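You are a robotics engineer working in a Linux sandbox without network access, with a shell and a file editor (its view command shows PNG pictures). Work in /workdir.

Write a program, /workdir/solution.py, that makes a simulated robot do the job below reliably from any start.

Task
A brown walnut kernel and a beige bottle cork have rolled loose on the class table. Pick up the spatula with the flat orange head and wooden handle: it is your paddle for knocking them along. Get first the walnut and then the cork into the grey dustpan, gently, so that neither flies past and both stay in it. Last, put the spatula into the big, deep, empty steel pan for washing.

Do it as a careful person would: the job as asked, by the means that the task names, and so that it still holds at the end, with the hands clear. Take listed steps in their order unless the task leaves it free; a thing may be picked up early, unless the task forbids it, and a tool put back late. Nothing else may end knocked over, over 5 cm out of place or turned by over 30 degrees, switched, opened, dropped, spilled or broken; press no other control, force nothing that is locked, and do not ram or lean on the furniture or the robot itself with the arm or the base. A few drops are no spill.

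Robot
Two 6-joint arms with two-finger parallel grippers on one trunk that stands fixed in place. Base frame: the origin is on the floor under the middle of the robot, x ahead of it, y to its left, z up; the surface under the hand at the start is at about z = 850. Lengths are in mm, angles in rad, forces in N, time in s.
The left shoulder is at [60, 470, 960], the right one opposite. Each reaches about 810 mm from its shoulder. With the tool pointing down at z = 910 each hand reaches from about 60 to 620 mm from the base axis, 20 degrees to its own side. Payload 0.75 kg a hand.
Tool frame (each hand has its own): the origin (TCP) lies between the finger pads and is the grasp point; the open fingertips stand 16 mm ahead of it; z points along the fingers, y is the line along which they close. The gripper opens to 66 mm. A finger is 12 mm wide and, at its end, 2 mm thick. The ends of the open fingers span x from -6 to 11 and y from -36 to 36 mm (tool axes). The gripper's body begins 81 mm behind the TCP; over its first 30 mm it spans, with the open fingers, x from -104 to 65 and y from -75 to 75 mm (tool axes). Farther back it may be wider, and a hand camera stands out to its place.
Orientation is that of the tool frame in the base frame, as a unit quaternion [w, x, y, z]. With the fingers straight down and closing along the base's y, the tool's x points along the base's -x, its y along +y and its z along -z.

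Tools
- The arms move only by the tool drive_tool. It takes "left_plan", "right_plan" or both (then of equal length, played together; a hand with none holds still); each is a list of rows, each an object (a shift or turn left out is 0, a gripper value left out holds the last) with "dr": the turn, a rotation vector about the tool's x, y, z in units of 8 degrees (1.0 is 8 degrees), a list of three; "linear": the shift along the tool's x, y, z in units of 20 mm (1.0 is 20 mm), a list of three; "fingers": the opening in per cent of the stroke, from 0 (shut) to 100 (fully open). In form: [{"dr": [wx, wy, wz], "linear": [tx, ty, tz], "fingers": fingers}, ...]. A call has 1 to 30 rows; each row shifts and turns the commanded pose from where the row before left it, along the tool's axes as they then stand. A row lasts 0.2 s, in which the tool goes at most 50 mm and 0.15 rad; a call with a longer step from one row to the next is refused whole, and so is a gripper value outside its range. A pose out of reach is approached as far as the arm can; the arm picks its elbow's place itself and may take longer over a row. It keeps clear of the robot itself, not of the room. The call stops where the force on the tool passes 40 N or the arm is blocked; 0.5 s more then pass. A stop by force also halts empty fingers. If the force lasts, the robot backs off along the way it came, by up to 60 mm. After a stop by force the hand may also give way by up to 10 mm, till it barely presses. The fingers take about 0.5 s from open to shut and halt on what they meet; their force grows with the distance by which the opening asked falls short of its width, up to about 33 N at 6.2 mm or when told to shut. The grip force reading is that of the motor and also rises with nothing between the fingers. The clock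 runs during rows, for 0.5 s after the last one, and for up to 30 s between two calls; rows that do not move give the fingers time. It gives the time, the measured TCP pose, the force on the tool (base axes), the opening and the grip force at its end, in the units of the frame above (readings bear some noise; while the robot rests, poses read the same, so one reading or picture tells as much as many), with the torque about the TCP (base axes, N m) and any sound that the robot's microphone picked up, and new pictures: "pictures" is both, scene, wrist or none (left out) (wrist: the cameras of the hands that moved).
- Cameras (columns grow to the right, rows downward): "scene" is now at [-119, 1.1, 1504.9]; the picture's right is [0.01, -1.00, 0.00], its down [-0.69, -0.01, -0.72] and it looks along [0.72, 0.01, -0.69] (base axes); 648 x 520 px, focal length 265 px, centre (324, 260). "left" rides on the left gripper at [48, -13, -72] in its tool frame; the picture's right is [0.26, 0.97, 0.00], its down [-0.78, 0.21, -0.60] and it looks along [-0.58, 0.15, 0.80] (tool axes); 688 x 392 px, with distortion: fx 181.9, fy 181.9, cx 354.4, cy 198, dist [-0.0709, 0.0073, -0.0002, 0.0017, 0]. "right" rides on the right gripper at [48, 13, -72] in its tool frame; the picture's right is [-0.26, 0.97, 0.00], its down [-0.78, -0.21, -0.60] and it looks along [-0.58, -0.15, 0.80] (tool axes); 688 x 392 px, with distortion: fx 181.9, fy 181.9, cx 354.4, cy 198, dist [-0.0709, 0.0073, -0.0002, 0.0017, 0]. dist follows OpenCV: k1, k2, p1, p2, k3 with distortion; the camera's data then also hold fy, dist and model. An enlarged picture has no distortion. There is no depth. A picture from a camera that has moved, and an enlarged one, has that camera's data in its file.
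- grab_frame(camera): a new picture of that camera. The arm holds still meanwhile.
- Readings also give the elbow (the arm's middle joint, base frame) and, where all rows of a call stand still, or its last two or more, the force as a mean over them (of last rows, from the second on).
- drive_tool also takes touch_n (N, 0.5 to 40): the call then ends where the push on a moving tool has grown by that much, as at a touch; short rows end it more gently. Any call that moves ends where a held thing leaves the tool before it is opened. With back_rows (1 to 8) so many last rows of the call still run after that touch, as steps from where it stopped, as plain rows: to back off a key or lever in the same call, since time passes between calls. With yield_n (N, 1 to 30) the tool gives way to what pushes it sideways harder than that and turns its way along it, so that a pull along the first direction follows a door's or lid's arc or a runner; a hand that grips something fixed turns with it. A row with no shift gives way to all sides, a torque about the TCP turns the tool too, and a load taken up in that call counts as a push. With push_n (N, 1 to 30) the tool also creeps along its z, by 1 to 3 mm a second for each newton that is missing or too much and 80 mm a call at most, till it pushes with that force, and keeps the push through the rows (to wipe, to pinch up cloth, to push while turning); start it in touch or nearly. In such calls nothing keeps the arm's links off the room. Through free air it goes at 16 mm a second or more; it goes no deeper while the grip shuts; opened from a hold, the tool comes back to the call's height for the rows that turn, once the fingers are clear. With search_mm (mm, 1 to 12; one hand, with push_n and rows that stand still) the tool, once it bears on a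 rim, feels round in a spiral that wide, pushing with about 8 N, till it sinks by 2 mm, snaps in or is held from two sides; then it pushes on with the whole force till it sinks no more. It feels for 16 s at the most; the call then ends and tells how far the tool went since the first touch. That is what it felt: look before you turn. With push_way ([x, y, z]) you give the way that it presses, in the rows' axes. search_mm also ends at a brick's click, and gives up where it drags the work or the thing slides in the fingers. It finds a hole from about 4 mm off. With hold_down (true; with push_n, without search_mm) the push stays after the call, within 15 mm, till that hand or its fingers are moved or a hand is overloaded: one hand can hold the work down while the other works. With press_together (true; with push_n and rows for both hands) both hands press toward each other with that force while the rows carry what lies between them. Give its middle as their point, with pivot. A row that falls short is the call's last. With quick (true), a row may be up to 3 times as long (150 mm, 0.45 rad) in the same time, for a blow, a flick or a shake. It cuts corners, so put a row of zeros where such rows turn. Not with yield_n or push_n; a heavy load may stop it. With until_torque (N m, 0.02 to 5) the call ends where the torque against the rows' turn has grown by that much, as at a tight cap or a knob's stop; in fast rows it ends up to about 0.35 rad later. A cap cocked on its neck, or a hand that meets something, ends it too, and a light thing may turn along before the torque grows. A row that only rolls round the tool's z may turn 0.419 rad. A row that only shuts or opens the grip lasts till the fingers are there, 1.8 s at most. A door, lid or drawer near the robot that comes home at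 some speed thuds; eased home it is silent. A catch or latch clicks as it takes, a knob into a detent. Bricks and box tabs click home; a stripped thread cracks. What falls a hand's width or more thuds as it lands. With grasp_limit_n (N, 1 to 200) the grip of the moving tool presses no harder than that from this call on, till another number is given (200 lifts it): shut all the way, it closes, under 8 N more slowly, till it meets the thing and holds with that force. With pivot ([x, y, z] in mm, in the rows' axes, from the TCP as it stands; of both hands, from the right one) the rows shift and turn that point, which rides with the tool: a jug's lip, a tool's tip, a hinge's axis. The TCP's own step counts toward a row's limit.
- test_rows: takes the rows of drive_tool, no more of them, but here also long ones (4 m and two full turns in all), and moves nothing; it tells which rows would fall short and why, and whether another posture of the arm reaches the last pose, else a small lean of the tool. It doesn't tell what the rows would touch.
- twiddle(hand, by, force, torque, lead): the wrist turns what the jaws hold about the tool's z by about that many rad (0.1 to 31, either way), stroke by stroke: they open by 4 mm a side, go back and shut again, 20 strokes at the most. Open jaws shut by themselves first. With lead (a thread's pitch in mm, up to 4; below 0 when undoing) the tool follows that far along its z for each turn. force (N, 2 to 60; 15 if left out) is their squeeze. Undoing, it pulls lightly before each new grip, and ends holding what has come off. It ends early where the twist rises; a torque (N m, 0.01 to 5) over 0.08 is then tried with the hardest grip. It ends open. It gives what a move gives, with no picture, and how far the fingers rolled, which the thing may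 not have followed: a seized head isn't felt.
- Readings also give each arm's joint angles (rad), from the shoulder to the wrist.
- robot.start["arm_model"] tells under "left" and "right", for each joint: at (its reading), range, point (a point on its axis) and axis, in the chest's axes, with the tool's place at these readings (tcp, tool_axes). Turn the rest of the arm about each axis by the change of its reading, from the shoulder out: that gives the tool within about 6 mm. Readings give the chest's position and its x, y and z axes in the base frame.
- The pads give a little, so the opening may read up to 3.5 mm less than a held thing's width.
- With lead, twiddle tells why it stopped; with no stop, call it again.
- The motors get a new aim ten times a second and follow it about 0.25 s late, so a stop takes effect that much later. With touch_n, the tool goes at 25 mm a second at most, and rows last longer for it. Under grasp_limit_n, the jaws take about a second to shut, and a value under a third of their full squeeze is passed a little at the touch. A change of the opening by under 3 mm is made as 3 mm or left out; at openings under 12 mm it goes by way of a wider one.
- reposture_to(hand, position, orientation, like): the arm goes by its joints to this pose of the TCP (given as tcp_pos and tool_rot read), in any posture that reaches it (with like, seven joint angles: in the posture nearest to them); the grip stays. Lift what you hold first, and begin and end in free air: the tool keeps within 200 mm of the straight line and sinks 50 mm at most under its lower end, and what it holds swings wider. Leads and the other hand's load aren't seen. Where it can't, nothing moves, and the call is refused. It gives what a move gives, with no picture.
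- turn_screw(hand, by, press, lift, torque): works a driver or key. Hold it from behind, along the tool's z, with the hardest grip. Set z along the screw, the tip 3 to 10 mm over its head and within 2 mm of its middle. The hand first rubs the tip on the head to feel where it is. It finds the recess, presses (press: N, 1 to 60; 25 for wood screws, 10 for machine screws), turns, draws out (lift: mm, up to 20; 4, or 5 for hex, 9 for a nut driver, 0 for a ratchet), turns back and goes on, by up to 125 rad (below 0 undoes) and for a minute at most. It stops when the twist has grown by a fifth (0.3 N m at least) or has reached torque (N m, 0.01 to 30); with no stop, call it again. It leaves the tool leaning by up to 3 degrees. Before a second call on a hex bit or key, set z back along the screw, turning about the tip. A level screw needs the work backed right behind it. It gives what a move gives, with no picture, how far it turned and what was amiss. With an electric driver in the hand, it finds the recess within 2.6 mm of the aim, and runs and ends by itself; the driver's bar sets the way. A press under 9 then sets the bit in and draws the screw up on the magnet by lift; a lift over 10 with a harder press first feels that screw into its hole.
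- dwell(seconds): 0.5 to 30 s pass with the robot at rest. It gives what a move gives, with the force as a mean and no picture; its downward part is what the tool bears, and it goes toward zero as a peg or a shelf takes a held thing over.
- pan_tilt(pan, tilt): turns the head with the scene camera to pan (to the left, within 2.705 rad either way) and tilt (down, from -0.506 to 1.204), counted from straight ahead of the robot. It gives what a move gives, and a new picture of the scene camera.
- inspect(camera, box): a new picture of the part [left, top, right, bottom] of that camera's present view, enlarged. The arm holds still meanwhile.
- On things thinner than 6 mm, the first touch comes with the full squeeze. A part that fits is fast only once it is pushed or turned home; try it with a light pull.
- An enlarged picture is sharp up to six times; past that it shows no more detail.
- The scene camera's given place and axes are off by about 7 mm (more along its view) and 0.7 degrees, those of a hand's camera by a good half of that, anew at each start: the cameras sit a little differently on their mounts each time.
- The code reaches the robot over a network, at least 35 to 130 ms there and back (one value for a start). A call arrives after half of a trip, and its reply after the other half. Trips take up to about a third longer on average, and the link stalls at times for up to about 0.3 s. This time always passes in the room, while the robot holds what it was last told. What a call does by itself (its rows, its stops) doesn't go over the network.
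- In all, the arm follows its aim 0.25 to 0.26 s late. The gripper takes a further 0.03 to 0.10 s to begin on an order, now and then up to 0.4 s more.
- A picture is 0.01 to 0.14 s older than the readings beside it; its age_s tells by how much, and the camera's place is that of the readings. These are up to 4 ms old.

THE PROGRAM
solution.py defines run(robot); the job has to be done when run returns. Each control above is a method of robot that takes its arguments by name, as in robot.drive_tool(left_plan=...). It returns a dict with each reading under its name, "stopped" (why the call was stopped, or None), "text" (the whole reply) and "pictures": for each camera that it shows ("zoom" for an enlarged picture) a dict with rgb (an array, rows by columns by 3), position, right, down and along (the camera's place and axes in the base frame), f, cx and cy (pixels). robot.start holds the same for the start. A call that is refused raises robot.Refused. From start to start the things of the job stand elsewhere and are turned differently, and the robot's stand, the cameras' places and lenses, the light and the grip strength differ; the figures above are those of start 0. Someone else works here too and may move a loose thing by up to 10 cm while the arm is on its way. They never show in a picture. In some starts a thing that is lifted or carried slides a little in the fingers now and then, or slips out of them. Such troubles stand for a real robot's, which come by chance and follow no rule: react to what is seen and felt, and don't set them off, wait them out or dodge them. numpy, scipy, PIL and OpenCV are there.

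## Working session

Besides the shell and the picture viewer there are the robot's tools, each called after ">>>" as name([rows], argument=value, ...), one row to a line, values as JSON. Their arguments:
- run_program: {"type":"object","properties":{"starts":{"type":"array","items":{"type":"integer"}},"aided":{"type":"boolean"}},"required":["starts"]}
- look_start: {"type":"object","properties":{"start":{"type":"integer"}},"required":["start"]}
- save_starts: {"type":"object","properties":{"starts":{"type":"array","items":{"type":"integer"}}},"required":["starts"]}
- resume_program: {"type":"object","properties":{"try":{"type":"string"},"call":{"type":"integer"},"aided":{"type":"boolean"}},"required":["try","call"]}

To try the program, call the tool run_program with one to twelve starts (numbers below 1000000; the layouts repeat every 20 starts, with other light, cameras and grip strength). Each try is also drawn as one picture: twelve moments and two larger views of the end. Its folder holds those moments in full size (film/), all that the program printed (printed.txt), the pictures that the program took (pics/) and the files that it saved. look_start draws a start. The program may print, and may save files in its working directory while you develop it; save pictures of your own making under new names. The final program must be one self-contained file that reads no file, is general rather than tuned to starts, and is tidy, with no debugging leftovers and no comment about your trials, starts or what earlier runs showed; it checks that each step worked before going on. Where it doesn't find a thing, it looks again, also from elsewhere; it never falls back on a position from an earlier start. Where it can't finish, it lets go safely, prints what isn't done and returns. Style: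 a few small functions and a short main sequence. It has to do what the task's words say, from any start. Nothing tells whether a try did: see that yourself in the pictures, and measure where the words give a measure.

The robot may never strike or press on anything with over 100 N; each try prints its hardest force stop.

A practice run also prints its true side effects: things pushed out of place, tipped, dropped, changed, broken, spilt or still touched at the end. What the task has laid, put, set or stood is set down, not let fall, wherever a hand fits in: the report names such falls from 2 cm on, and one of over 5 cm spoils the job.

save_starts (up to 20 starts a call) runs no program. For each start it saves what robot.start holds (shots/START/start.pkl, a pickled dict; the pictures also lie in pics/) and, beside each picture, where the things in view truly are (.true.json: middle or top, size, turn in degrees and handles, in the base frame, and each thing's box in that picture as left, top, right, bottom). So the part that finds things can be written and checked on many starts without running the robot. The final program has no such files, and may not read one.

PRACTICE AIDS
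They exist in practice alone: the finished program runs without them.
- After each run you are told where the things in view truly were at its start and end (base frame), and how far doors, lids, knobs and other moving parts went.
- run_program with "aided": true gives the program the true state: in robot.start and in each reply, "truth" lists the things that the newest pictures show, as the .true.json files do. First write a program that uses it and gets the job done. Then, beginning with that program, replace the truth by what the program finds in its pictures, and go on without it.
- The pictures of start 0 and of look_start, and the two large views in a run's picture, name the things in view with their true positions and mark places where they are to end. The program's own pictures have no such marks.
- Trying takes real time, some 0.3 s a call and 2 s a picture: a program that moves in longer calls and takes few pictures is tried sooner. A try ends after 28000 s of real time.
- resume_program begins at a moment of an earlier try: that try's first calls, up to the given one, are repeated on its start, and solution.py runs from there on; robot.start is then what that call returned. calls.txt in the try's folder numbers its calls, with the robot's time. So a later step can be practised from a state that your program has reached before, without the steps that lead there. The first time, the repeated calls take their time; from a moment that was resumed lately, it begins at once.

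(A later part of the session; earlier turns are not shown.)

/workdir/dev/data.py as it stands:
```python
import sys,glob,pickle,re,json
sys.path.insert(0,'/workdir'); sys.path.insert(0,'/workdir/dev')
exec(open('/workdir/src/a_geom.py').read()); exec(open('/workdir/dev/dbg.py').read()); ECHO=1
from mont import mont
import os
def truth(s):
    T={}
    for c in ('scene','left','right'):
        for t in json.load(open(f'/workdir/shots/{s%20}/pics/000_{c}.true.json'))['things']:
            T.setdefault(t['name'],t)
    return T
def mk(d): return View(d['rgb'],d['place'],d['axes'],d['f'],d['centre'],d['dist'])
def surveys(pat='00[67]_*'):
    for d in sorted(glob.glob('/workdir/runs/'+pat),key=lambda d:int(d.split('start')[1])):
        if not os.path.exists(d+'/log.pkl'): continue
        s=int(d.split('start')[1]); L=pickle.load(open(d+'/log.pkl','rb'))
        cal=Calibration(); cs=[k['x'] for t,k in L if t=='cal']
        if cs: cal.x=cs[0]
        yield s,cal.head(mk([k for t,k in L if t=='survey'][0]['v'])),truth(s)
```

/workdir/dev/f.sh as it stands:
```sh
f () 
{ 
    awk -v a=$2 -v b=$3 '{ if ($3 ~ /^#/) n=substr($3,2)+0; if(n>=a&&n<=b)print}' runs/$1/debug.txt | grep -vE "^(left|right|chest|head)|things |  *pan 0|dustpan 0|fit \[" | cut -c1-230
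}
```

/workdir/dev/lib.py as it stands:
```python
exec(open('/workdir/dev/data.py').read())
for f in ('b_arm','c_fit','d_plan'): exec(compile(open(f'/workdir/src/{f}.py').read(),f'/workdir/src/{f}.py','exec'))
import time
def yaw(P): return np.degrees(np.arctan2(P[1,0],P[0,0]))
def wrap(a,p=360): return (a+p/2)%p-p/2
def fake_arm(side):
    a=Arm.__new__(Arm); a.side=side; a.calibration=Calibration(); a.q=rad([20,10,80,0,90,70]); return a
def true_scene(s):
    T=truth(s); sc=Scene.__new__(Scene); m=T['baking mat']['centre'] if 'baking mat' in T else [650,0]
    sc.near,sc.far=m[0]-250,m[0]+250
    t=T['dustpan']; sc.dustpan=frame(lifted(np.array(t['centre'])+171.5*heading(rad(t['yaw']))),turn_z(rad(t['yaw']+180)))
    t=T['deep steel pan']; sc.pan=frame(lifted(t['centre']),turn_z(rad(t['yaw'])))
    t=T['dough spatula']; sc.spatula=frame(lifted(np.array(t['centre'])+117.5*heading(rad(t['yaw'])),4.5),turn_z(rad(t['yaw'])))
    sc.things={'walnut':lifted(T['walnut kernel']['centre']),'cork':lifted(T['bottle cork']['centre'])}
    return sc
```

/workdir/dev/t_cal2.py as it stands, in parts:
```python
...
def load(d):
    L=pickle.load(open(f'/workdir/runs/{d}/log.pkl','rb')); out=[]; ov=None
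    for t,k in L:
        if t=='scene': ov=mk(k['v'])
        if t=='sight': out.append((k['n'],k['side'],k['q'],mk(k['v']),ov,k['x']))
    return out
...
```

View /workdir/runs/030_start402/film.png

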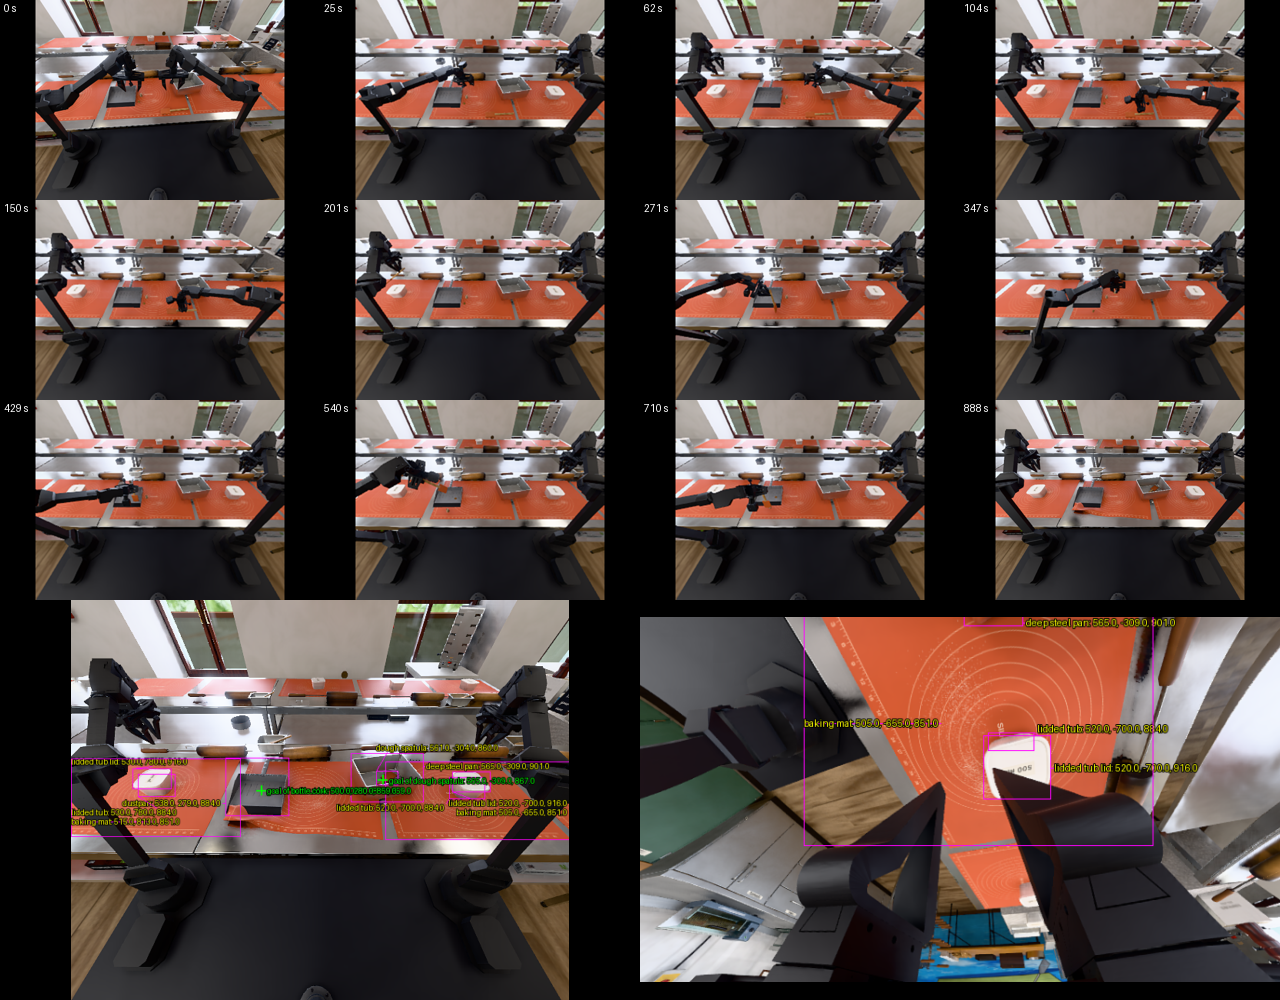

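```bash
cd /workdir && . dev/f.sh; f 030_start402 440 515 | cut -c1-250 | head -70; sed -n 474,492p runs/030_start402/calls.txt | cut -c1-200
```

```text
2777  730 #440     d64 cork tip [438.4 258.1] low 13.9 true 14 cerr [-8.3  3.8 -0.5] W (487 222 9 y-126 t17) C (467 256 16 y55 t97) D (561 289 32 y-177 t0)
2785  731 #442     d78 cork tip [452.9 257.5] low 12.2 true 12 cerr [-9.   4.5 -0.3] W (487 221 9 y-126 t17) C (482 256 15 y55 t97) D (561 289 32 y-177 t0)
2793  733 #444     d92 cork tip [468.3 257.2] low 11.1 true 12 cerr [-8.8  3.4 -0.4] W (489 221 9 y-126 t17) C (497 256 15 y55 t97) D (562 289 32 y-177 t0)
2799  734 #446     d94 cork tip [470.7 257.9] low 11.1 true 11 cerr [-8.4  4.  -0.4] W (491 222 9 y-126 t14) C (499 256 15 y55 t97) D (562 289 32 y-177 t0)
2806  736 #448 travel left [-14.  16.  50.   0. 114.  76.] 0.41
2832  746 #451 seat fit 17.68 [25.4 -0.6  2.4] 0.13 match 1.0
2832  746 #451 seat angle 52.3 pad [-215.4    0.6    0. ] gap 14.9
2838  746 #453 SCENE dp [554.6 292.8] 5 (562 289 32 y-177 t0) pan [ 556.4 -303.8] -79 (565 -309 50 y-79 t0) sp None (460 640 236 y93 t35)
2838  746 #453        walnut [484.2 223.4] in dp [ 95.7 -63.5] (491 221 9 y-127 t17) cork [489.4 259.5] in dp [103.9 -27.9] (500 256 16 y55 t97)
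2838  746 #453 relay 0.96 stage 0
2838  746 #453 travel left [ 66.  42.  41. -15.  86.  66.] 0.81
2863  754 #455 sight left 160 176 4.2
2866  754 #456 bared [0.0, 0.0, 0.0, 0.0]
2913  765 #467     release tip [533.7 -34. ] low -60.9 true 0 cerr [-14.4   2.6 -27. ] W (492 220 9 y-127 t17) C (500 256 16 y56 t97) D (563 289 32 y-176 t0)
2923  768 #469 travel left [-14.  16.  50.   0. 114.  76.] 0.22
2939  772 #472 SCENE dp [555.1 292.5] 5 (563 289 32 y-176 t0) pan [ 556.6 -304.3] -79 (565 -309 50 y-79 t0) sp (array([427.2, -34.1]), 0) (435 -37 5 y0 t0)
2939  772 #472        walnut [484.6 222.9] in dp [ 95.6 -63.6] (492 220 9 y-127 t17) cork [490.4 259.4] in dp [104.3 -27.7] (500 256 16 y56 t97)
2939  772 #472 travel left [ 6. 23. 82.  4. 71. 11.] 0.18
2952  780 #474 sight left 23 27 7.9
2955  780 #475 bared [0.0, 0.0, 0.0, 0.0]
2968  785 #479     wall 2.6 W (495 220 9 y-126 t17) C (503 255 16 y64 t97) D (565 289 32 y-176 t0)
2978  787 #481     sliding W (499 220 28 y-126 t18) C (508 246 36 y-72 t97) D (569 289 54 y-175 t2)
2983  788 #483     sliding W (457 218 28 y-134 t17) C (469 240 35 y-81 t97) D (535 276 53 y177 t2)
2995  791 #485     slid 2.6 W (456 219 9 y-134 t17) C (468 241 15 y-81 t97) D (534 278 32 y177 t0)
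3002  792 #486 SOUND heard: thud, thud
3011  793 #487 SOUND heard: thud, thud, thud
3011  793 #487 travel left [-14.  16.  50.   0. 114.  76.] 0.18
3026  798 #490 SCENE dp [553.8 272.6] 7 (562 269 32 y-174 t0) pan [ 556.6 -304.2] -79 (565 -309 50 y-79 t0) sp (array([430.1, -29.2]), -1) (437 -32 5 y-2 t0)
3026  798 #490        walnut None (1068 2435 -845 y-59 t169) cork None (359 1843 11 y-135 t96)
3026  798 #490 travel left [ 9. 23. 83.  4. 71. 16.] 0.17
3043  804 #492 sight left 21 23 6.7
3046  804 #493 bared [0.05, 0.0]
3062  812 #499     wall 2.6 W (1068 2435 -845 y-59 t169) C (359 1843 11 y-135 t96) D (563 269 32 y-174 t0)
3074  813 #501     sliding W (1068 2435 -845 y-59 t169) C (359 1843 11 y-135 t96) D (567 269 57 y-173 t2)
3081  814 #503     sliding W (1068 2435 -845 y-59 t169) C (359 1843 11 y-135 t96) D (550 272 56 y-178 t2)
3088  816 #505     sliding W (1068 2435 -845 y-59 t169) C (359 1843 11 y-135 t96) D (536 276 56 y177 t2)
3104  818 #507     slid 2.6 W (1068 2435 -845 y-59 t169) C (359 1843 11 y-135 t96) D (538 279 34 y178 t1)
3113  821 #509 travel left [-14.  16.  50.   0. 114.  76.] 0.18
3125  825 #512 SCENE dp [531.3 280. ] -2 (538 279 33 y178 t1) pan [ 556.6 -304.3] -79 (565 -309 50 y-79 t0) sp (array([431.1, -29.4]), -1) (437 -32 5 y-2 t0)
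3125  825 #512        walnut None (1068 2435 -845 y-59 t169) cork None (359 1843 11 y-135 t96)
3125  825 #512 travel right [54. 40. 57.  1. 82. 55.] 0.21
3140  832 #514 sight right 121 133 1.1
3143  832 #515 bared [0.06, 0.0]
3143  832 #515 startled
3143  832 #515 TROUBLE something was moved
3143  832 #515 travel right [-14.  16.  50.   0. 114.  76.] 0.21
474 779.5 s grab_frame
475 780.3 s inspect
476 781.7 s drive_tool
477 782.9 s drive_tool
478 784.0 s drive_tool
479 785.0 s drive_tool
480 786.8 s drive_tool
481 786.8 s grab_frame
482 788.0 s drive_tool
483 788.1 s grab_frame
484 789.5 s drive_tool
485 790.6 s drive_tool
486 791.7 s drive_tool
487 793.3 s drive_tool
488 797.6 s drive_tool
489 797.7 s inspect
490 797.8 s inspect
491 804.4 s drive_tool
492 804.5 s grab_frame
```

```bash
cd /workdir && dev/brief.sh 030_start405 | cut -c1-250; for s in 402 410 417; do grep -A14 STOP runs/030_start$s/debug.txt | cut -c1-260 | grep -vE "joint|elbow|right_tool|left_tool|chest|head pan" | head -16; done
```

```text
#5 D607 274 y-1 
#25 D607 274 y-1 s0 [2494 2455] s40 [2472 2537] s80 [2404 2711] s120 [2436 2312] s160 [1331 1139] s200 [1107 929] sliding sliding sliding sliding sliding sliding sliding slid 
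#58 D408 276 y-2 s0 [1061 954] gripped a70/193 
#72 D408 276 y-2 Pw(390,23>9,4 L192 d- g0) a68/193 
#98 D408 276 y-2 Pw(579,61>0,10 L33 d- g0) TROUBLE the left arm can't reach that far a62/201 
#105 D408 276 y-2 Pw(553,79>9,4 L80 d- g0) a59/206 
#128 D408 276 y-2 Pw(602,116>10,-0 L33 d- g0) a51/214 
#148 D408 276 y-2 Pw(663,84>-4,9 L102 d- g0) a52/213 
#169 D408 276 y-2 Pw(645,189>-10,0 L153 d-59 g0) a46/214 
#216 D398 284 y-5 s0 [ 91 1004] relay 0.96 stage 0 release 
#233 D398 284 y-5 s0 [ 91 1023] gripped a65/190 
#245 D398 284 y-5 Pw(514,208>-10,1 L33 d58 g0) a62/198 
#274 D396 292 y-8 Pc(529,8>1,10 L73 d- g0) a60/199 
#299 D396 292 y-8 Pc(512,85>10,3 L102 d- g0) TROUBLE the left arm can't reach that far a50/204 
#325 D396 292 y-8 Pc(634,98>-3,10 L102 d- g0) a50/204 
#346 D396 293 y-8 Pc(566,200>10,3 L35 d- g0) a42/209 
#367 D395 295 y-7 Pc(633,191>-6,8 L41 d-70 g0) TROUBLE the left arm can't reach that far a39/212 
#374 D395 295 y-7 Pc(633,191>-6,8 L41 d-70 g0) TROUBLE the left arm can't reach that far a39/212 
#377 D395 295 y-7 Pc(633,191>-6,8 L41 d-70 g0) TROUBLE the left arm can't reach that far a39/212 
#380 D395 295 y-7 Pc(633,191>-6,8 L41 d-70 g0) TROUBLE the left arm can't reach that far a39/212 
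#383 D395 295 y-7 Pc(633,191>-6,8 L41 d-70 g0) TROUBLE the left arm can't reach that far a39/212 
#386 D395 295 y-7 relay 0.86 stage 0 release 
#400 D395 295 y-8 END real 2732
 298  112 #33 STOP clock: 112.1
left_tcp_pos: [467.9, 571.7, 1147.2]
left_contact_force: [-1.4, -0.2, -0.6]
left_wrist_torque: [0.02, 0.0, -0.03]
left_finger_gap: 66.0
left_grip_force: 0.0
right_tcp_pos: [295.2, -151.4, 919.7]
right_contact_force: [0.5, 1.3, 0.6]
right_wrist_torque: [-0.14, -0.06, 0.05]
right_finger_gap: 0.0
right_grip_force: 24.9
1216  356 #164 STOP clock: 355.7
left_tcp_pos: [369.5, 11.6, 923.7]
left_contact_force: [6.2, -8.3, 3.2]
left_wrist_torque: [0.35, 0.22, 0.07]
left_finger_gap: 0.0
left_grip_force: 22.6
right_tcp_pos: [466.1, -571.7, 1147.3]
right_contact_force: [0.4, 0.2, 1.3]
right_wrist_torque: [-0.01, 0.01, -0.01]
right_finger_gap: 65.9
right_grip_force: 0.0
1199  333 #169 STOP clock: 333.1
left_tcp_pos: [571.7, -28.9, 1056.5]
left_contact_force: [10.1, -10.7, 6.7]
left_wrist_torque: [0.22, 0.4, 0.09]
left_finger_gap: 14.8
left_grip_force: 25.8
right_tcp_pos: [466.1, -571.9, 1145.3]
right_contact_force: [-0.3, -0.1, -0.7]
right_wrist_torque: [0.02, -0.01, -0.01]
right_finger_gap: 65.9
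right_grip_force: 0.1
```

```bash
cd /workdir && cat dev/dbg.py | head -90; cat dev/t_mat.py; ls runs/030_start402/pics | awk -F_ '$1>=470 && $1<=515' | tr '\n' ' '
```

```text
import pickle as _pk, time as _time, traceback as _tb
np.set_printoptions(precision=1, suppress=True, linewidth=190)
_LOG=[]; _OUT=[]; _T0=_time.time(); _TRUTH={}; _ST={'clock':0,'n':0,'pics':0}
def DEBUG(*a):
    s='%4.0f %4.0f #%d '%(_time.time()-_T0,_ST['clock'],_ST['n'])+' '.join(str(round(float(x),2) if isinstance(x,(float,np.floating)) else x) for x in a)
    if globals().get('ECHO'): print(s[13:])
    else:
        with open('debug.txt','a') as f: f.write(s+'\n')
def KEEP(tag,**k): _LOG.append((tag,dict(k,T=dict(_TRUTH),n=_ST['n'])))
def DUMP():
    _pk.dump(_LOG,open('log.pkl','wb'))
def DEBUG_ERR(arm,last): pass
def _yaw(P): return round(float(np.degrees(np.arctan2(P[1,0],P[0,0]))))
def _t(n): 
    t=_TRUTH.get(n); return '' if t is None else '(%d %d %d y%d t%d)'%(*t['centre'][:2],t['centre'][2]-851,t['yaw'],t['tilt'])
def DEBUG_SCENE(job):
    s=job.scene; KEEP('scene',v=vars(job.overview),x=job.calibration.x.copy(),s=dict(vars(s)),held=None if not job.holder else job.holder.pose()@job.seat)
    DEBUG('SCENE dp',put(s.dustpan,np.array([171.5,0,0]))[:2],_yaw(s.dustpan),_t('dustpan'),'pan',s.pan[:2,3],_yaw(s.pan),_t('deep steel pan'),'sp',None if s.spatula is None else (put(s.spatula,np.array([-117.5,0,0]))[:2],_yaw(s.spatula)),_t('dough spatula'))
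    DEBUG('      ',*[x for n,m in (('walnut','walnut kernel'),('cork','bottle cork')) for x in (n,None if s.things[n] is None else '%s in dp %s'%(s.things[n][:2],put(inv(s.dustpan),s.things[n])[:2]),_t(m))])
def _seat(seat): 
    S=(PAD-seat[:3,3])@seat[:3,:3]; return 'angle %.1f pad %s'%(np.degrees(np.arctan2(-seat[0,0],seat[2,0])),S)
def DEBUG_SEAT(job):
    KEEP('seat',x=job.calibration.x.copy(),side=job.holder.side,q=job.holder.q,seat=job.seat,before=job.first_seat); DEBUG('seat',_seat(job.seat),'gap',job.holder.gap)
def DEBUG_VIEW(tag,sight,solids,*a):
    im=sight.view.rgb[...,::-1].copy()
    for s in solids: cv2.polylines(im,[sight.hull(s).round().astype(np.int32)],True,(0,255,0),1)
    cv2.imwrite('dv_%03d_%s.png'%(_ST['n'],tag),im); KEEP('view_'+tag,v=vars(sight.view),solids=solids); DEBUG(tag,*a)
def DEBUG_TRUTH(job,tag,*a):
    if not _TRUTH: return
    if tag in('down','touched','flicked','release','sliding'):
        p=job.left.pose()[:3,3] if job.holder is not job.right else job.right.pose()[:3,3]
        job.left.robot.grab_frame(camera=(job.holder or job.left).side)
    out=[]
    if job.holder:
        W=job.holder.pose()@job.seat; t=_TRUTH['dough spatula']
        out=['tip',W[:2,3],'low %.1f true %.0f'%(put(W,bar(-235,0,52,8,0,0))[:,2].min()-TABLE,t['foot_top_z'][0]-TABLE),'cerr',put(W,np.array([-117.5,0,0]))-t['centre']]
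    DEBUG('   ',tag,*a,*out,'W',_t('walnut kernel'),'C',_t('bottle cork'),'D',_t('dustpan'))
class _Spy:
    def __init__(s,r): s._r=r; s.start=r.start; s.Refused=r.Refused; s._see(r.start)
    def _see(s,r):
        for t in r.get('truth') or []: _TRUTH[t['name']]=t
        _ST['clock']=r.get('clock',_ST['clock'])
    def __getattr__(s,k):
        def f(**a):
            _ST['n']+=1; r=getattr(s._r,k)(**a); s._see(r)
            for l in r['text'].split('\n'):
                if 'sound' in l.lower() or 'heard' in l.lower(): DEBUG('SOUND',l[:150])
            return r
        return f
exec(open('/workdir/dev/lib.py').read())
for d in sorted(glob.glob('/workdir/runs/'+sys.argv[1])):
    L=pickle.load(open(d+'/log.pkl','rb')); S=[k for t,k in L if t=='scene']
    g=table_grid(np.arange(190.0,910),np.arange(-500.0,620)); c=Calibration(); c.x=S[-1]['x']; out=[]
    P=[mat_print(c.head(mk(k['v'])).sample(g)) for k in S[1:]]
    for k,a,b in zip(S[2:],P,P[1:]):
        f=match_print(a,b,g,40,40); sel=(f[0][:,1]>-200)&(f[0][:,1]<330); sh=norm((f[1]-f[0])[sel,:2],axis=1)
        out.append('%d:%d/%d'%(k['n'],k['s']['near'],np.percentile(sh,80)))
    print(d[14:],*out)
470_zoom.json 470_zoom.png 472_zoom.json 472_zoom.png 474_zoom.json 474_zoom.png 476_zoom.json 476_zoom.png 478_zoom.json 478_zoom.png 480_zoom.json 480_zoom.png 482_zoom.json 482_zoom.png 484_zoom.json 484_zoom.png 486_zoom.json 486_zoom.png 488_zoom.json 488_zoom.png 493_left.json 493_left.png 494_zoom.json 494_zoom.png 495_zoom.json 495_zoom.png 498_left.json 498_left.png 499_zoom.json 499_zoom.png 510_left.json 510_left.png 514_zoom.json 514_zoom.png 515_zoom.json 515_zoom.png 
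```

```bash
cd /workdir && ls runs/030_start402/pics | tail -22 | tr '\n' ' '; python3 dev/t_mat.py '030_start402'; cat > /tmp/a.py <<'E'
exec(open('/workdir/dev/lib.py').read())
L=pickle.load(open('runs/030_start402/log.pkl','rb')); ims=[]
for t,k in L:
    if t=='scene' and k['n'] in(472,490,512):
        ims.append(cv2.resize(k['v']['rgb'][120:400,220:640,::-1],None,fx=1.2,fy=1.2))
cv2.imwrite('/tmp/v.png',np.hstack(ims))
E
python3 /tmp/a.py
```

```text
565_right.json 565_right.png 566_zoom.json 566_zoom.png 574_right.json 574_right.png 575_zoom.json 575_zoom.png 576_zoom.json 576_zoom.png 578_right.json 578_right.png 579_zoom.json 579_zoom.png 589_right.json 589_right.png 593_right.json 593_right.png 595_zoom.json 595_zoom.png 596_zoom.json 596_zoom.png 030_start402 37:246/0 58:246/0 70:244/4 95:244/0 117:244/0 162:242/0 182:244/1 194:244/6 240:244/0 270:244/0 297:244/2 324:244/0 342:244/2 354:244/1 379:246/0 405:246/0 453:246/0 472:246/0 490:254/16 512:254/4 518:254/0 531:254/3 551:254/0
```

View /tmp/v.png

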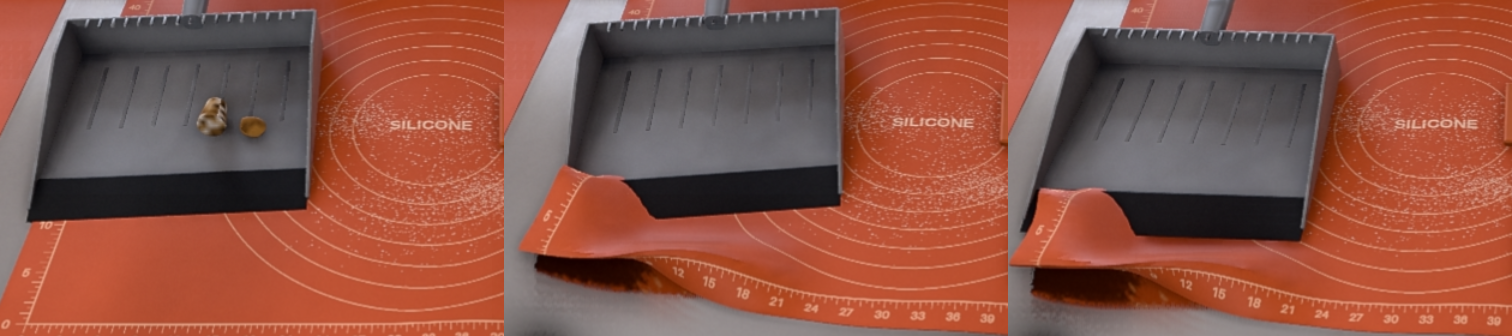

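```bash
cd /workdir && for s in 402 410 417; do echo == $s; grep -B7 -A30 STOP runs/030_start$s/debug.txt | grep -vE "^(left|right)_|chest|head pan" | cut -c1-330 | head -22; done
```

```text
== 402
 229   79 #25 shift 40 [627. 870.]
 231   79 #25 relay 0.97 stage 0
 231   79 #25 travel right [ 53.  12. 101.   2.  66. -41.] 0.27
 272  104 #27 sight right 64 75 9.6
 275  104 #28 bared [0.0, 0.0, 0.0, 0.0]
 275  104 #28 take 0.71 0.0 [-3.8 -0.6  0. ] 3.76
 290  110 #32 gripped 14.9 32.4 [ 0.1 -2.3  0.6] tilt 0.0
 298  112 #33 STOP clock: 112.1
right joints allow a turn about the tool's z of: [3.665, -2.269]
stopped in row 6 (right hand): the held thing left the tool; the commanded pose is now the measured one
 300  113 #34 TROUBLE the right arm was stopped
 300  113 #34 travel right [-14.  16.  50.   0. 114.  76.] 0.36
 323  120 #37 dustpan 0.66
 329  120 #37 pan 0.59
 332  120 #37 things 1.13 5.47 0.59 [16.3 65.3 72.6] [np.float32(0.10606448), np.float64(0.00945879795178195)] [401.7 137.6] 0.85
 332  120 #37 things 5.17 1.06 1.08 [ 8.1 38.9 77.2] [np.float32(0.17633429), np.float64(0.04907486359044422)] [479.  123.9] 0.97
 333  120 #37 SCENE dp [533.5 288.5] 0 (538 290 32 y180 t0) pan [ 556.3 -301.1] -79 (565 -309 50 y-79 t0) sp (array([ 294.8, -168.4]), 93) (298 -174 5 y93 t0)
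 333  120 #37        walnut [403.3 138.1] in dp [  41.3 -150.5] (412 136 4 y-169 t24) cork [474.8 123. ] in dp [ 112.8 -165.5] (482 121 14 y-91 t0)
 354  120 #37 shift 0 [706. 898.]
== 410
1163  332 #153 shift 0 [828.]
1165  332 #153 shift 40 [779.]
1165  332 #153 travel left [57. 29. 77. -4. 55. 14.] 0.23
1187  346 #155 sight left 68 72 0.2
1190  346 #156 bared [0.0, 0.0, 0.0, 0.0]
1190  346 #156 take 1.0 0.0 [ 0.7 -0.4  0. ] 0.73
1208  353 #163 gripped 14.8 29.2 [0.4 0.5 1.5] tilt 0.0
1216  356 #164 STOP clock: 355.7
left joints allow a turn about the tool's z of: [3.142, -2.793]
stopped in row 6 (left hand): the held thing left the tool; the commanded pose is now the measured one
1217  356 #165 TROUBLE the left arm was stopped
1218  356 #165 travel left [-14.  16.  50.   0. 114.  76.] 0.47
1233  363 #168 dustpan 0.69
1234  363 #168 pan 0.51
1235  363 #168 things 1.54 6.4 0.61 [17.6 69.9 60.3] [np.float32(0.0992158), np.float64(0.0010405827263267886)] [529.7 144.2] 1.05
1235  363 #168 things 4.44 1.14 1.03 [ 9.8 49.  70.4] [np.float32(0.2274963), np.float64(0.0010274462082373592)] [562.  -30.5] 1.08
1235  363 #168 SCENE dp [602.3 194.4] 8 (600 200 32 y-172 t0) pan [ 591.4 -451.3] 110 (596 -445 50 y-70 t0) sp (array([413.9, -37.8]), -44) (414 -37 5 y-44 t0)
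1235  363 #168        walnut [531.7 144.6] in dp [ 95. -40.] (532 149 10 y-77 t168) cork [557.1 -30.2] in dp [  97.  -216.7] (559 -27 14 y60 t0)
1237  363 #168 shift 0 [829.]
== 417
1141  307 #161 SCENE dp [645.1 216.1] -7 (648 219 32 y173 t0) pan [ 536.1 -368.2] 11 (541 -367 50 y-169 t0) sp None (467 632 263 y87 t21)
1141  307 #161        walnut [566.4 158.6] in dp [101.  -67.2] (569 160 9 y-137 t17) cork [517.2  10.4] in dp [  71.5 -220.5] (522 10 14 y108 t0)
1143  307 #161 PUSH cork [543.7  -7.5] [-8.3  5.6] 124.8 depth -inf -inf gap 0
1143  307 #161 travel left [  47.   50.   21.  -14.   54. -163.] 0.41
1189  329 #165 sight left 47 47 0.4
1192  329 #166 bared [0.0, 0.0, 0.0, 0.0]
1192  329 #166 seat fit -0.6 [ 3.1 -0.   0.9] -0.71 match 1.0
1199  333 #169 STOP clock: 333.1
left joints allow a turn about the tool's z of: [0.175, -5.76]
stops so far: 1, the hardest at 40 N
stopped in row 2 (left hand): the force on the tool passed its limit at 40 N (the readings are from after the stop); the commanded pose is now the measured one
1201  334 #170 TROUBLE the left arm was stopped
1201  334 #170 travel left [-14.  16.  50.   0. 114.  76.] 0.57
1243  351 #174 seat fit 0.13 [2.1 0.  0.7] -0.63 match 1.0
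1243  351 #174 seat angle 69.9 pad [-192.1   -0.     1.8] gap 14.8
1248  351 #176 dustpan 0.67
1250  351 #176 pan 0.54
1250  351 #176 things 5.01 1.26 1.09 [ 9.3 45.  68.3] [np.float32(0.2509092), np.float64(0.007958761153330385)] [522.1  10.2] 1.02
1250  351 #176 things 1.36 5.31 0.62 [17.1 61.5 69.2] [np.float32(0.10539057), np.float64(0.0010537407797681642)] [564.5 158.1] 1.11
```

```bash
cd /workdir && for s in 402 410 417; do echo == $s; ls runs/030_start$s | grep -v "^dv_" | tr '\n' ' '; grep -c . runs/030_start$s/printed.txt; grep -E "STOP|stops so far|stopped in" runs/030_start$s/debug.txt | cut -c1-200; done; grep -A22 "#169 STOP" runs/030_start417/debug.txt | grep -E "^left" | cut -c1-200; dev/brief.sh 030_start410 | cut -c1-200
```

```text
== 402
calls.txt debug.txt film film.png log.pkl pics printed.txt solution.py 0
 298  112 #33 STOP clock: 112.1
stopped in row 6 (right hand): the held thing left the tool; the commanded pose is now the measured one
== 410
calls.txt debug.txt film film.png log.pkl pics printed.txt solution.py 0
1216  356 #164 STOP clock: 355.7
stopped in row 6 (left hand): the held thing left the tool; the commanded pose is now the measured one
== 417
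calls.txt debug.txt film film.png log.pkl pics printed.txt solution.py 0
1199  333 #169 STOP clock: 333.1
stops so far: 1, the hardest at 40 N
stopped in row 2 (left hand): the force on the tool passed its limit at 40 N (the readings are from after the stop); the commanded pose is now the measured one
left_tcp_pos: [571.7, -28.9, 1056.5]
left_tool_rot: [0.138, 0.85, -0.252, 0.441]
left_contact_force: [10.1, -10.7, 6.7]
left_wrist_torque: [0.22, 0.4, 0.09]
left_finger_gap: 14.8
left_grip_force: 25.8
left_joint angles: [0.826, 0.81, 0.0, 0.604, -0.267, 0.799, -2.805]
left_elbow: [235.1, 280.1, 1124.1]
left joints allow a turn about the tool's z of: [0.175, -5.76]

#5 D582 193 y-173 
#25 D582 193 y-173 s0 [543 860] gripped a71/192 
#39 D582 193 y-173 Pw(274,49>8,6 L125 d-149 g0) a64/202 
#66 D582 193 y-173 Pw(350,122>10,1 L153 d-64 g0) flick (467 140 12 y-70 t156) a54/204 
#96 D583 192 y-173 Pw(436,133>10,1 L73 d22 g0) a45/211 
#128 D600 200 y-172 Pc(582,-49>-8,6 L41 d- g0) TROUBLE the left arm can't reach that far a32/208 
#139 D600 200 y-172 s0 [828] s40 [779] relay 0.95 stage 0 release 
#153 D600 200 y-172 s0 [828] s40 [779] gripped STOP clock: 355.7 TROUBLE the left arm was stopped 
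#168 D600 200 y-172 s0 [829] s40 [780] gripped a66/192 
#180 D600 200 y-172 Pc(587,-41>-10,3 L170 d- g0) TROUBLE the left arm can't reach that far a62/193 
#189 D600 200 y-172 Pc(587,-41>-10,3 L170 d- g0) a59/193 
#219 D600 200 y-172 Pc(418,-14>-1,10 L83 d- g0) a60/193 
#243 D600 200 y-172 Pc(372,93>10,1 L153 d-65 g0) flick (446 94 19 y71 t41) a54/195 
#272 D603 202 y-171 Pc(422,98>10,2 L113 d-20 g0) a50/196 
#314 D604 203 y-171 relay 0.96 stage 0 release 
#331 D603 202 y-171 gripped a82/192 
#348 D602 199 y-171 release 
#369 D603 199 y-171 END real 2487
```

```bash
cd /workdir && dev/brief.sh 030_start413 | cut -c1-200; dev/brief.sh 030_start344 | cut -c1-200; python3 dev/t_mat.py '030*' | awk '{printf "%s",$1; for(i=2;i<=NF;i++){split($i,a,"/"); if(a[2]>5) printf " %s",$i}; print ""}'
```

```text
#5 D492 225 y8 
#25 D492 225 y8 s0 [2137 2217] s40 [2277 2380] s80 [1808 1651] s120 [1298 1108] s160 [1154 984] s200 [1050 891] sliding sliding sliding sliding sliding sliding sliding slid 
#57 D293 192 y8 s0 [1077 955] relay 0.97 stage 0 gripped release 
#82 D293 192 y8 s0 [1079 956] gripped a68/190 
#94 D293 192 y8 Pw(328,25>10,1 L183 d- g0) a64/191 
#122 D293 192 y8 Pw(482,45>10,1 L73 d- g0) a47/198 
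#144 D293 192 y8 Pw(529,52>10,1 L53 d- g0) a40/203 
#168 D293 192 y8 Pw(553,47>10,1 L43 d- g0) a34/204 
#192 D293 192 y8 s0 [785 796] relay 0.95 stage 0 release 
#209 D294 190 y8 s0 [779 784] gripped STOP clock: 469.3 TROUBLE the left arm was stopped 
#221 D294 190 y8 s0 [778 785] gripped a68/192 
#233 D294 190 y8 Pw(571,53>10,1 L33 d- g0) a59/200 
#253 D294 190 y8 Pw(642,83>-10,-1 L83 d- g0) a46/204 
#279 D294 190 y8 Pw(548,24>-1,10 L103 d- g0) a43/205 
#302 D294 190 y8 Pw(559,146>-10,-1 L163 d-77 g0) a36/209 
#350 D287 194 y5 s0 [119 676] relay 0.96 stage 0 release 
#364 D287 194 y5 s0 [118 675] gripped STOP clock: 719.0 TROUBLE the left arm was stopped 
#379 D287 194 y5 s0 [118 676] gripped a70/191 
#392 D287 194 y5 Pw(416,124>-10,-1 L33 d57 g0) a56/200 
#417 D288 198 y3 Pc(638,7>-5,9 L125 d- g0) a58/202 
#439 D288 198 y3 Pc(597,122>-9,4 L80 d-125 g0) a46/206 
#465 D288 198 y3 Pc(539,164>-10,-0 L153 d-68 g0) flick (458 158 20 y89 t40) a32/208 
#497 D283 199 y2 s0 [203] relay 0.95 stage 0 release 
#512 D286 195 y3 s0 [203] gripped a64/191 
#524 D286 195 y3 Pc(489,154>-10,-0 L113 d-21 g0) a52/196 
#565 D286 196 y3 relay 0.96 stage 0 release 
#579 D286 196 y3 sliding sliding sliding STOP clock: 1066.2 TROUBLE the left arm was stopped 
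#602 D368 202 y5 sliding sliding sliding sliding sliding slid 
#629 D493 220 y9 gripped STOP clock: 1149.0 TROUBLE the right arm was stopped 
#641 D493 220 y9 gripped a90/192 
#654 D493 220 y9 release 
#673 D493 220 y9 END real 4523

#5 D588 340 y180 
#25 D588 340 y180 s0 [666 747] gripped a62/198 
#40 D588 340 y180 Pw(436,72>-4,9 L147 d- g0) a60/200 
#66 D588 340 y180 Pw(332,198>7,7 L70 d- g0) a56/199 
#93 D588 340 y180 Pw(356,259>10,0 L153 d-59 g0) flick (431 247 7 y79 t12) a49/199 
#128 D591 342 y-179 Pw(401,259>10,0 L113 d-19 g0) a42/205 
#167 D592 342 y-178 Pc(504,105>-9,4 L102 d- g0) a38/210 
#192 D592 342 y-178 Pc(388,122>-0,10 L153 d- g0) a27/208 
#215 D592 342 y-178 s0 [295] relay 0.96 stage 0 release 
#231 D592 342 y-178 s0 [295] gripped a69/190 
#243 D591 340 y-177 Pc(352,295>10,1 L163 d-69 g0) flick (426 298 20 y-152 t39) a62/199 
#272 D597 341 y-176 Pc(401,300>10,1 L113 d-25 g0) flick (432 300 19 y-150 t43) a52/201 
#296 D602 343 y-175 Pc(390,294>10,1 L133 d-42 g0) flick (437 299 19 y-141 t41) a45/206 
#326 D607 343 y-174 Pc(410,298>10,1 L113 d-28 g0) flick (447 293 20 y-141 t39) a35/208 
#353 D614 345 y-172 s0 [238] relay 0.96 stage 0 release 
#374 D614 344 y-172 s0 [238] gripped a64/191 
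#386 D614 344 y-172 Pc(405,284>10,2 L133 d-42 g0) flick (443 271 11 y-86 t96) a42/194 
#422 D619 345 y-171 Pc(409,266>10,2 L133 d-47 g0) flick (463 276 17 y-46 t140) a32/198 
#450 D628 349 y-169 s0 [256] relay 0.96 stage 0 release 
#468 D626 347 y-170 s0 [238] gripped a66/187 
#480 D627 347 y-169 Pc(419,259>10,2 L133 d-48 g0) a67/187 
#523 D629 348 y-169 relay 0.96 stage 0 release 
#537 D629 348 y-168 sliding sliding sliding slid 
#561 D584 328 y-178 gripped STOP clock: 874.2 TROUBLE the right arm was stopped 
#578 D584 328 y-178 gripped a88/192 
#590 D584 328 y-178 release 
#606 D584 328 y-178 END real 3626
030_start341 257:254/6
030_start344
030_start348
030_start400
030_start402 194:244/6 490:254/16
030_start405
030_start407
030_start410
030_start413
030_start415 76:352/7
030_start417
030_start418
```

```bash
cd /workdir && . dev/f.sh; f 030_start344 243 425 | grep -E "PUSH|cork tip|FLICK|down" | sed -E 's/W \([^)]*\)//; s/cerr \[[^]]*\]//' | cut -c1-150
```

```text
1585  424 #243 PUSH cork [352.  295.2] [10.   0.6] 163.0 depth -68.78 94.22 gap 0
1664  447 #257     down x tip [353.9 295.3] low 6.5 true 8   C (383 296 15 y-152 t0) D (591 340 32 y-177 t0)
1683  450 #262     d-30 cork tip [391.2 297.6] low 5.1 true 6   C (409 295 15 y-149 t0) D (591 340 32 y-177 t0)
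1691  451 #264     d-24 cork tip [395.9 296.7] low 4.7 true 6   C (414 295 15 y-151 t1) D (596 341 32 y-176 t0)
1691  451 #264 FLICK
1700  453 #266     flicked cork tip [415.6 300.9] low 28.6 true 30   C (426 298 20 y-152 t39) D (597 341 32 y-176 t0)
1734  464 #272 PUSH cork [400.8 299.5] [10.   0.7] 113.0 depth -25.48 87.52 gap 0
1791  484 #283     down x tip [402.2 296.8] low 5.0 true 7   C (414 296 15 y-156 t0) D (597 341 32 y-176 t0)
1800  484 #286     d-19 cork tip [405.9 301.6] low 4.4 true 5   C (415 296 15 y-155 t0) D (597 341 32 y-176 t0)
1808  486 #288     d-13 cork tip [411.6 300.7] low 5.2 true 7   C (421 295 16 y-156 t4) D (601 342 32 y-176 t0)
1808  486 #288 FLICK
1818  487 #290     flicked cork tip [432.2 301.1] low 28.8 true 30   C (432 300 19 y-150 t43) D (602 342 32 y-175 t0)
1861  498 #296 PUSH cork [390.2 294. ] [10.   0.9] 133.0 depth -42.17 90.83 gap 0
1928  519 #308     down x tip [389.7 294.3] low 10.9 true 7   C (420 295 15 y-152 t0) D (602 341 32 y-176 t0)
1940  521 #312     d-30 cork tip [401.6 295.1] low 10.1 true 6   C (420 295 15 y-152 t0) D (602 342 32 y-176 t0)
1948  522 #314     d-24 cork tip [405.8 295.8] low 10.1 true 6   C (420 295 15 y-152 t0) D (602 342 32 y-176 t0)
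1956  524 #316     d-18 cork tip [413.  297.5] low 10.3 true 6   C (421 295 15 y-152 t0) D (602 342 32 y-176 t0)
1965  525 #318     d-12 cork tip [419.3 294.9] low 9.7 true 5   C (426 293 15 y-148 t0) D (607 343 32 y-175 t0)
1965  525 #318 FLICK
1977  526 #320     flicked cork tip [439.3 297.1] low 35.1 true 31   C (437 299 19 y-141 t41) D (607 343 32 y-174 t0)
2014  536 #326 PUSH cork [410.4 298.3] [9.9 1. ] 113.0 depth -27.77 85.23 gap 0
2085  558 #338     down x tip [409.6 298.6] low 9.4 true 6   C (427 292 15 y-143 t0) D (608 343 32 y-174 t0)
2096  559 #341     d-22 cork tip [416.1 301.7] low 9.1 true 5   C (427 292 15 y-143 t0) D (608 343 32 y-174 t0)
2108  561 #343     d-16 cork tip [419.8 299.8] low 9.2 true 6   C (428 291 15 y-142 t0) D (608 343 32 y-174 t0)
2123  562 #345     d-10 cork tip [426.3 298.8] low 9.4 true 6   C (434 290 15 y-147 t1) D (613 345 32 y-173 t0)
2123  562 #345 FLICK
2141  563 #347     flicked cork tip [447.4 302.2] low 34.8 true 31   C (447 293 20 y-141 t39) D (614 345 32 y-172 t0)
2464  629 #386 PUSH cork [405.2 284.3] [9.9 1.5] 133.0 depth -41.99 91.01 gap 0
2552  652 #401     down x tip [404.8 281.1] low 1.5 true 9   C (440 273 14 y-94 t84) D (618 346 32 y-172 t0)
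2560  653 #404     d-36 cork tip [410.  285.7] low -0.9 true 6   C (442 273 11 y-87 t94) D (618 345 32 y-171 t0)
2568  654 #406     d-30 cork tip [416.5 286. ] low -0.4 true 6   C (443 272 11 y-87 t95) D (619 345 32 y-171 t0)
2574  655 #408     d-24 cork tip [422.7 287.3] low -0.2 true 7   C (443 271 11 y-86 t96) D (619 345 32 y-171 t0)
2579  656 #410     d-18 cork tip [428.8 287.3] low 1.1 true 8   C (443 271 11 y-86 t96) D (619 345 32 y-171 t0)
2586  657 #412     d-12 cork tip [433.9 290. ] low 0.1 true 7   C (443 271 11 y-86 t96) D (619 345 32 y-171 t0)
2592  658 #414     d-6 cork tip [440.2 290.6] low 1.5 true 9   C (443 271 11 y-86 t96) D (619 345 32 y-171 t0)
2592  658 #414 FLICK
2597  660 #416     flicked cork tip [459.  291.9] low 26.1 true 33   C (443 271 11 y-86 t96) D (619 345 32 y-171 t0)
2631  670 #422 PUSH cork [409.2 266.2] [9.9 1.7] 133.0 depth -46.85 86.15 gap 0
```

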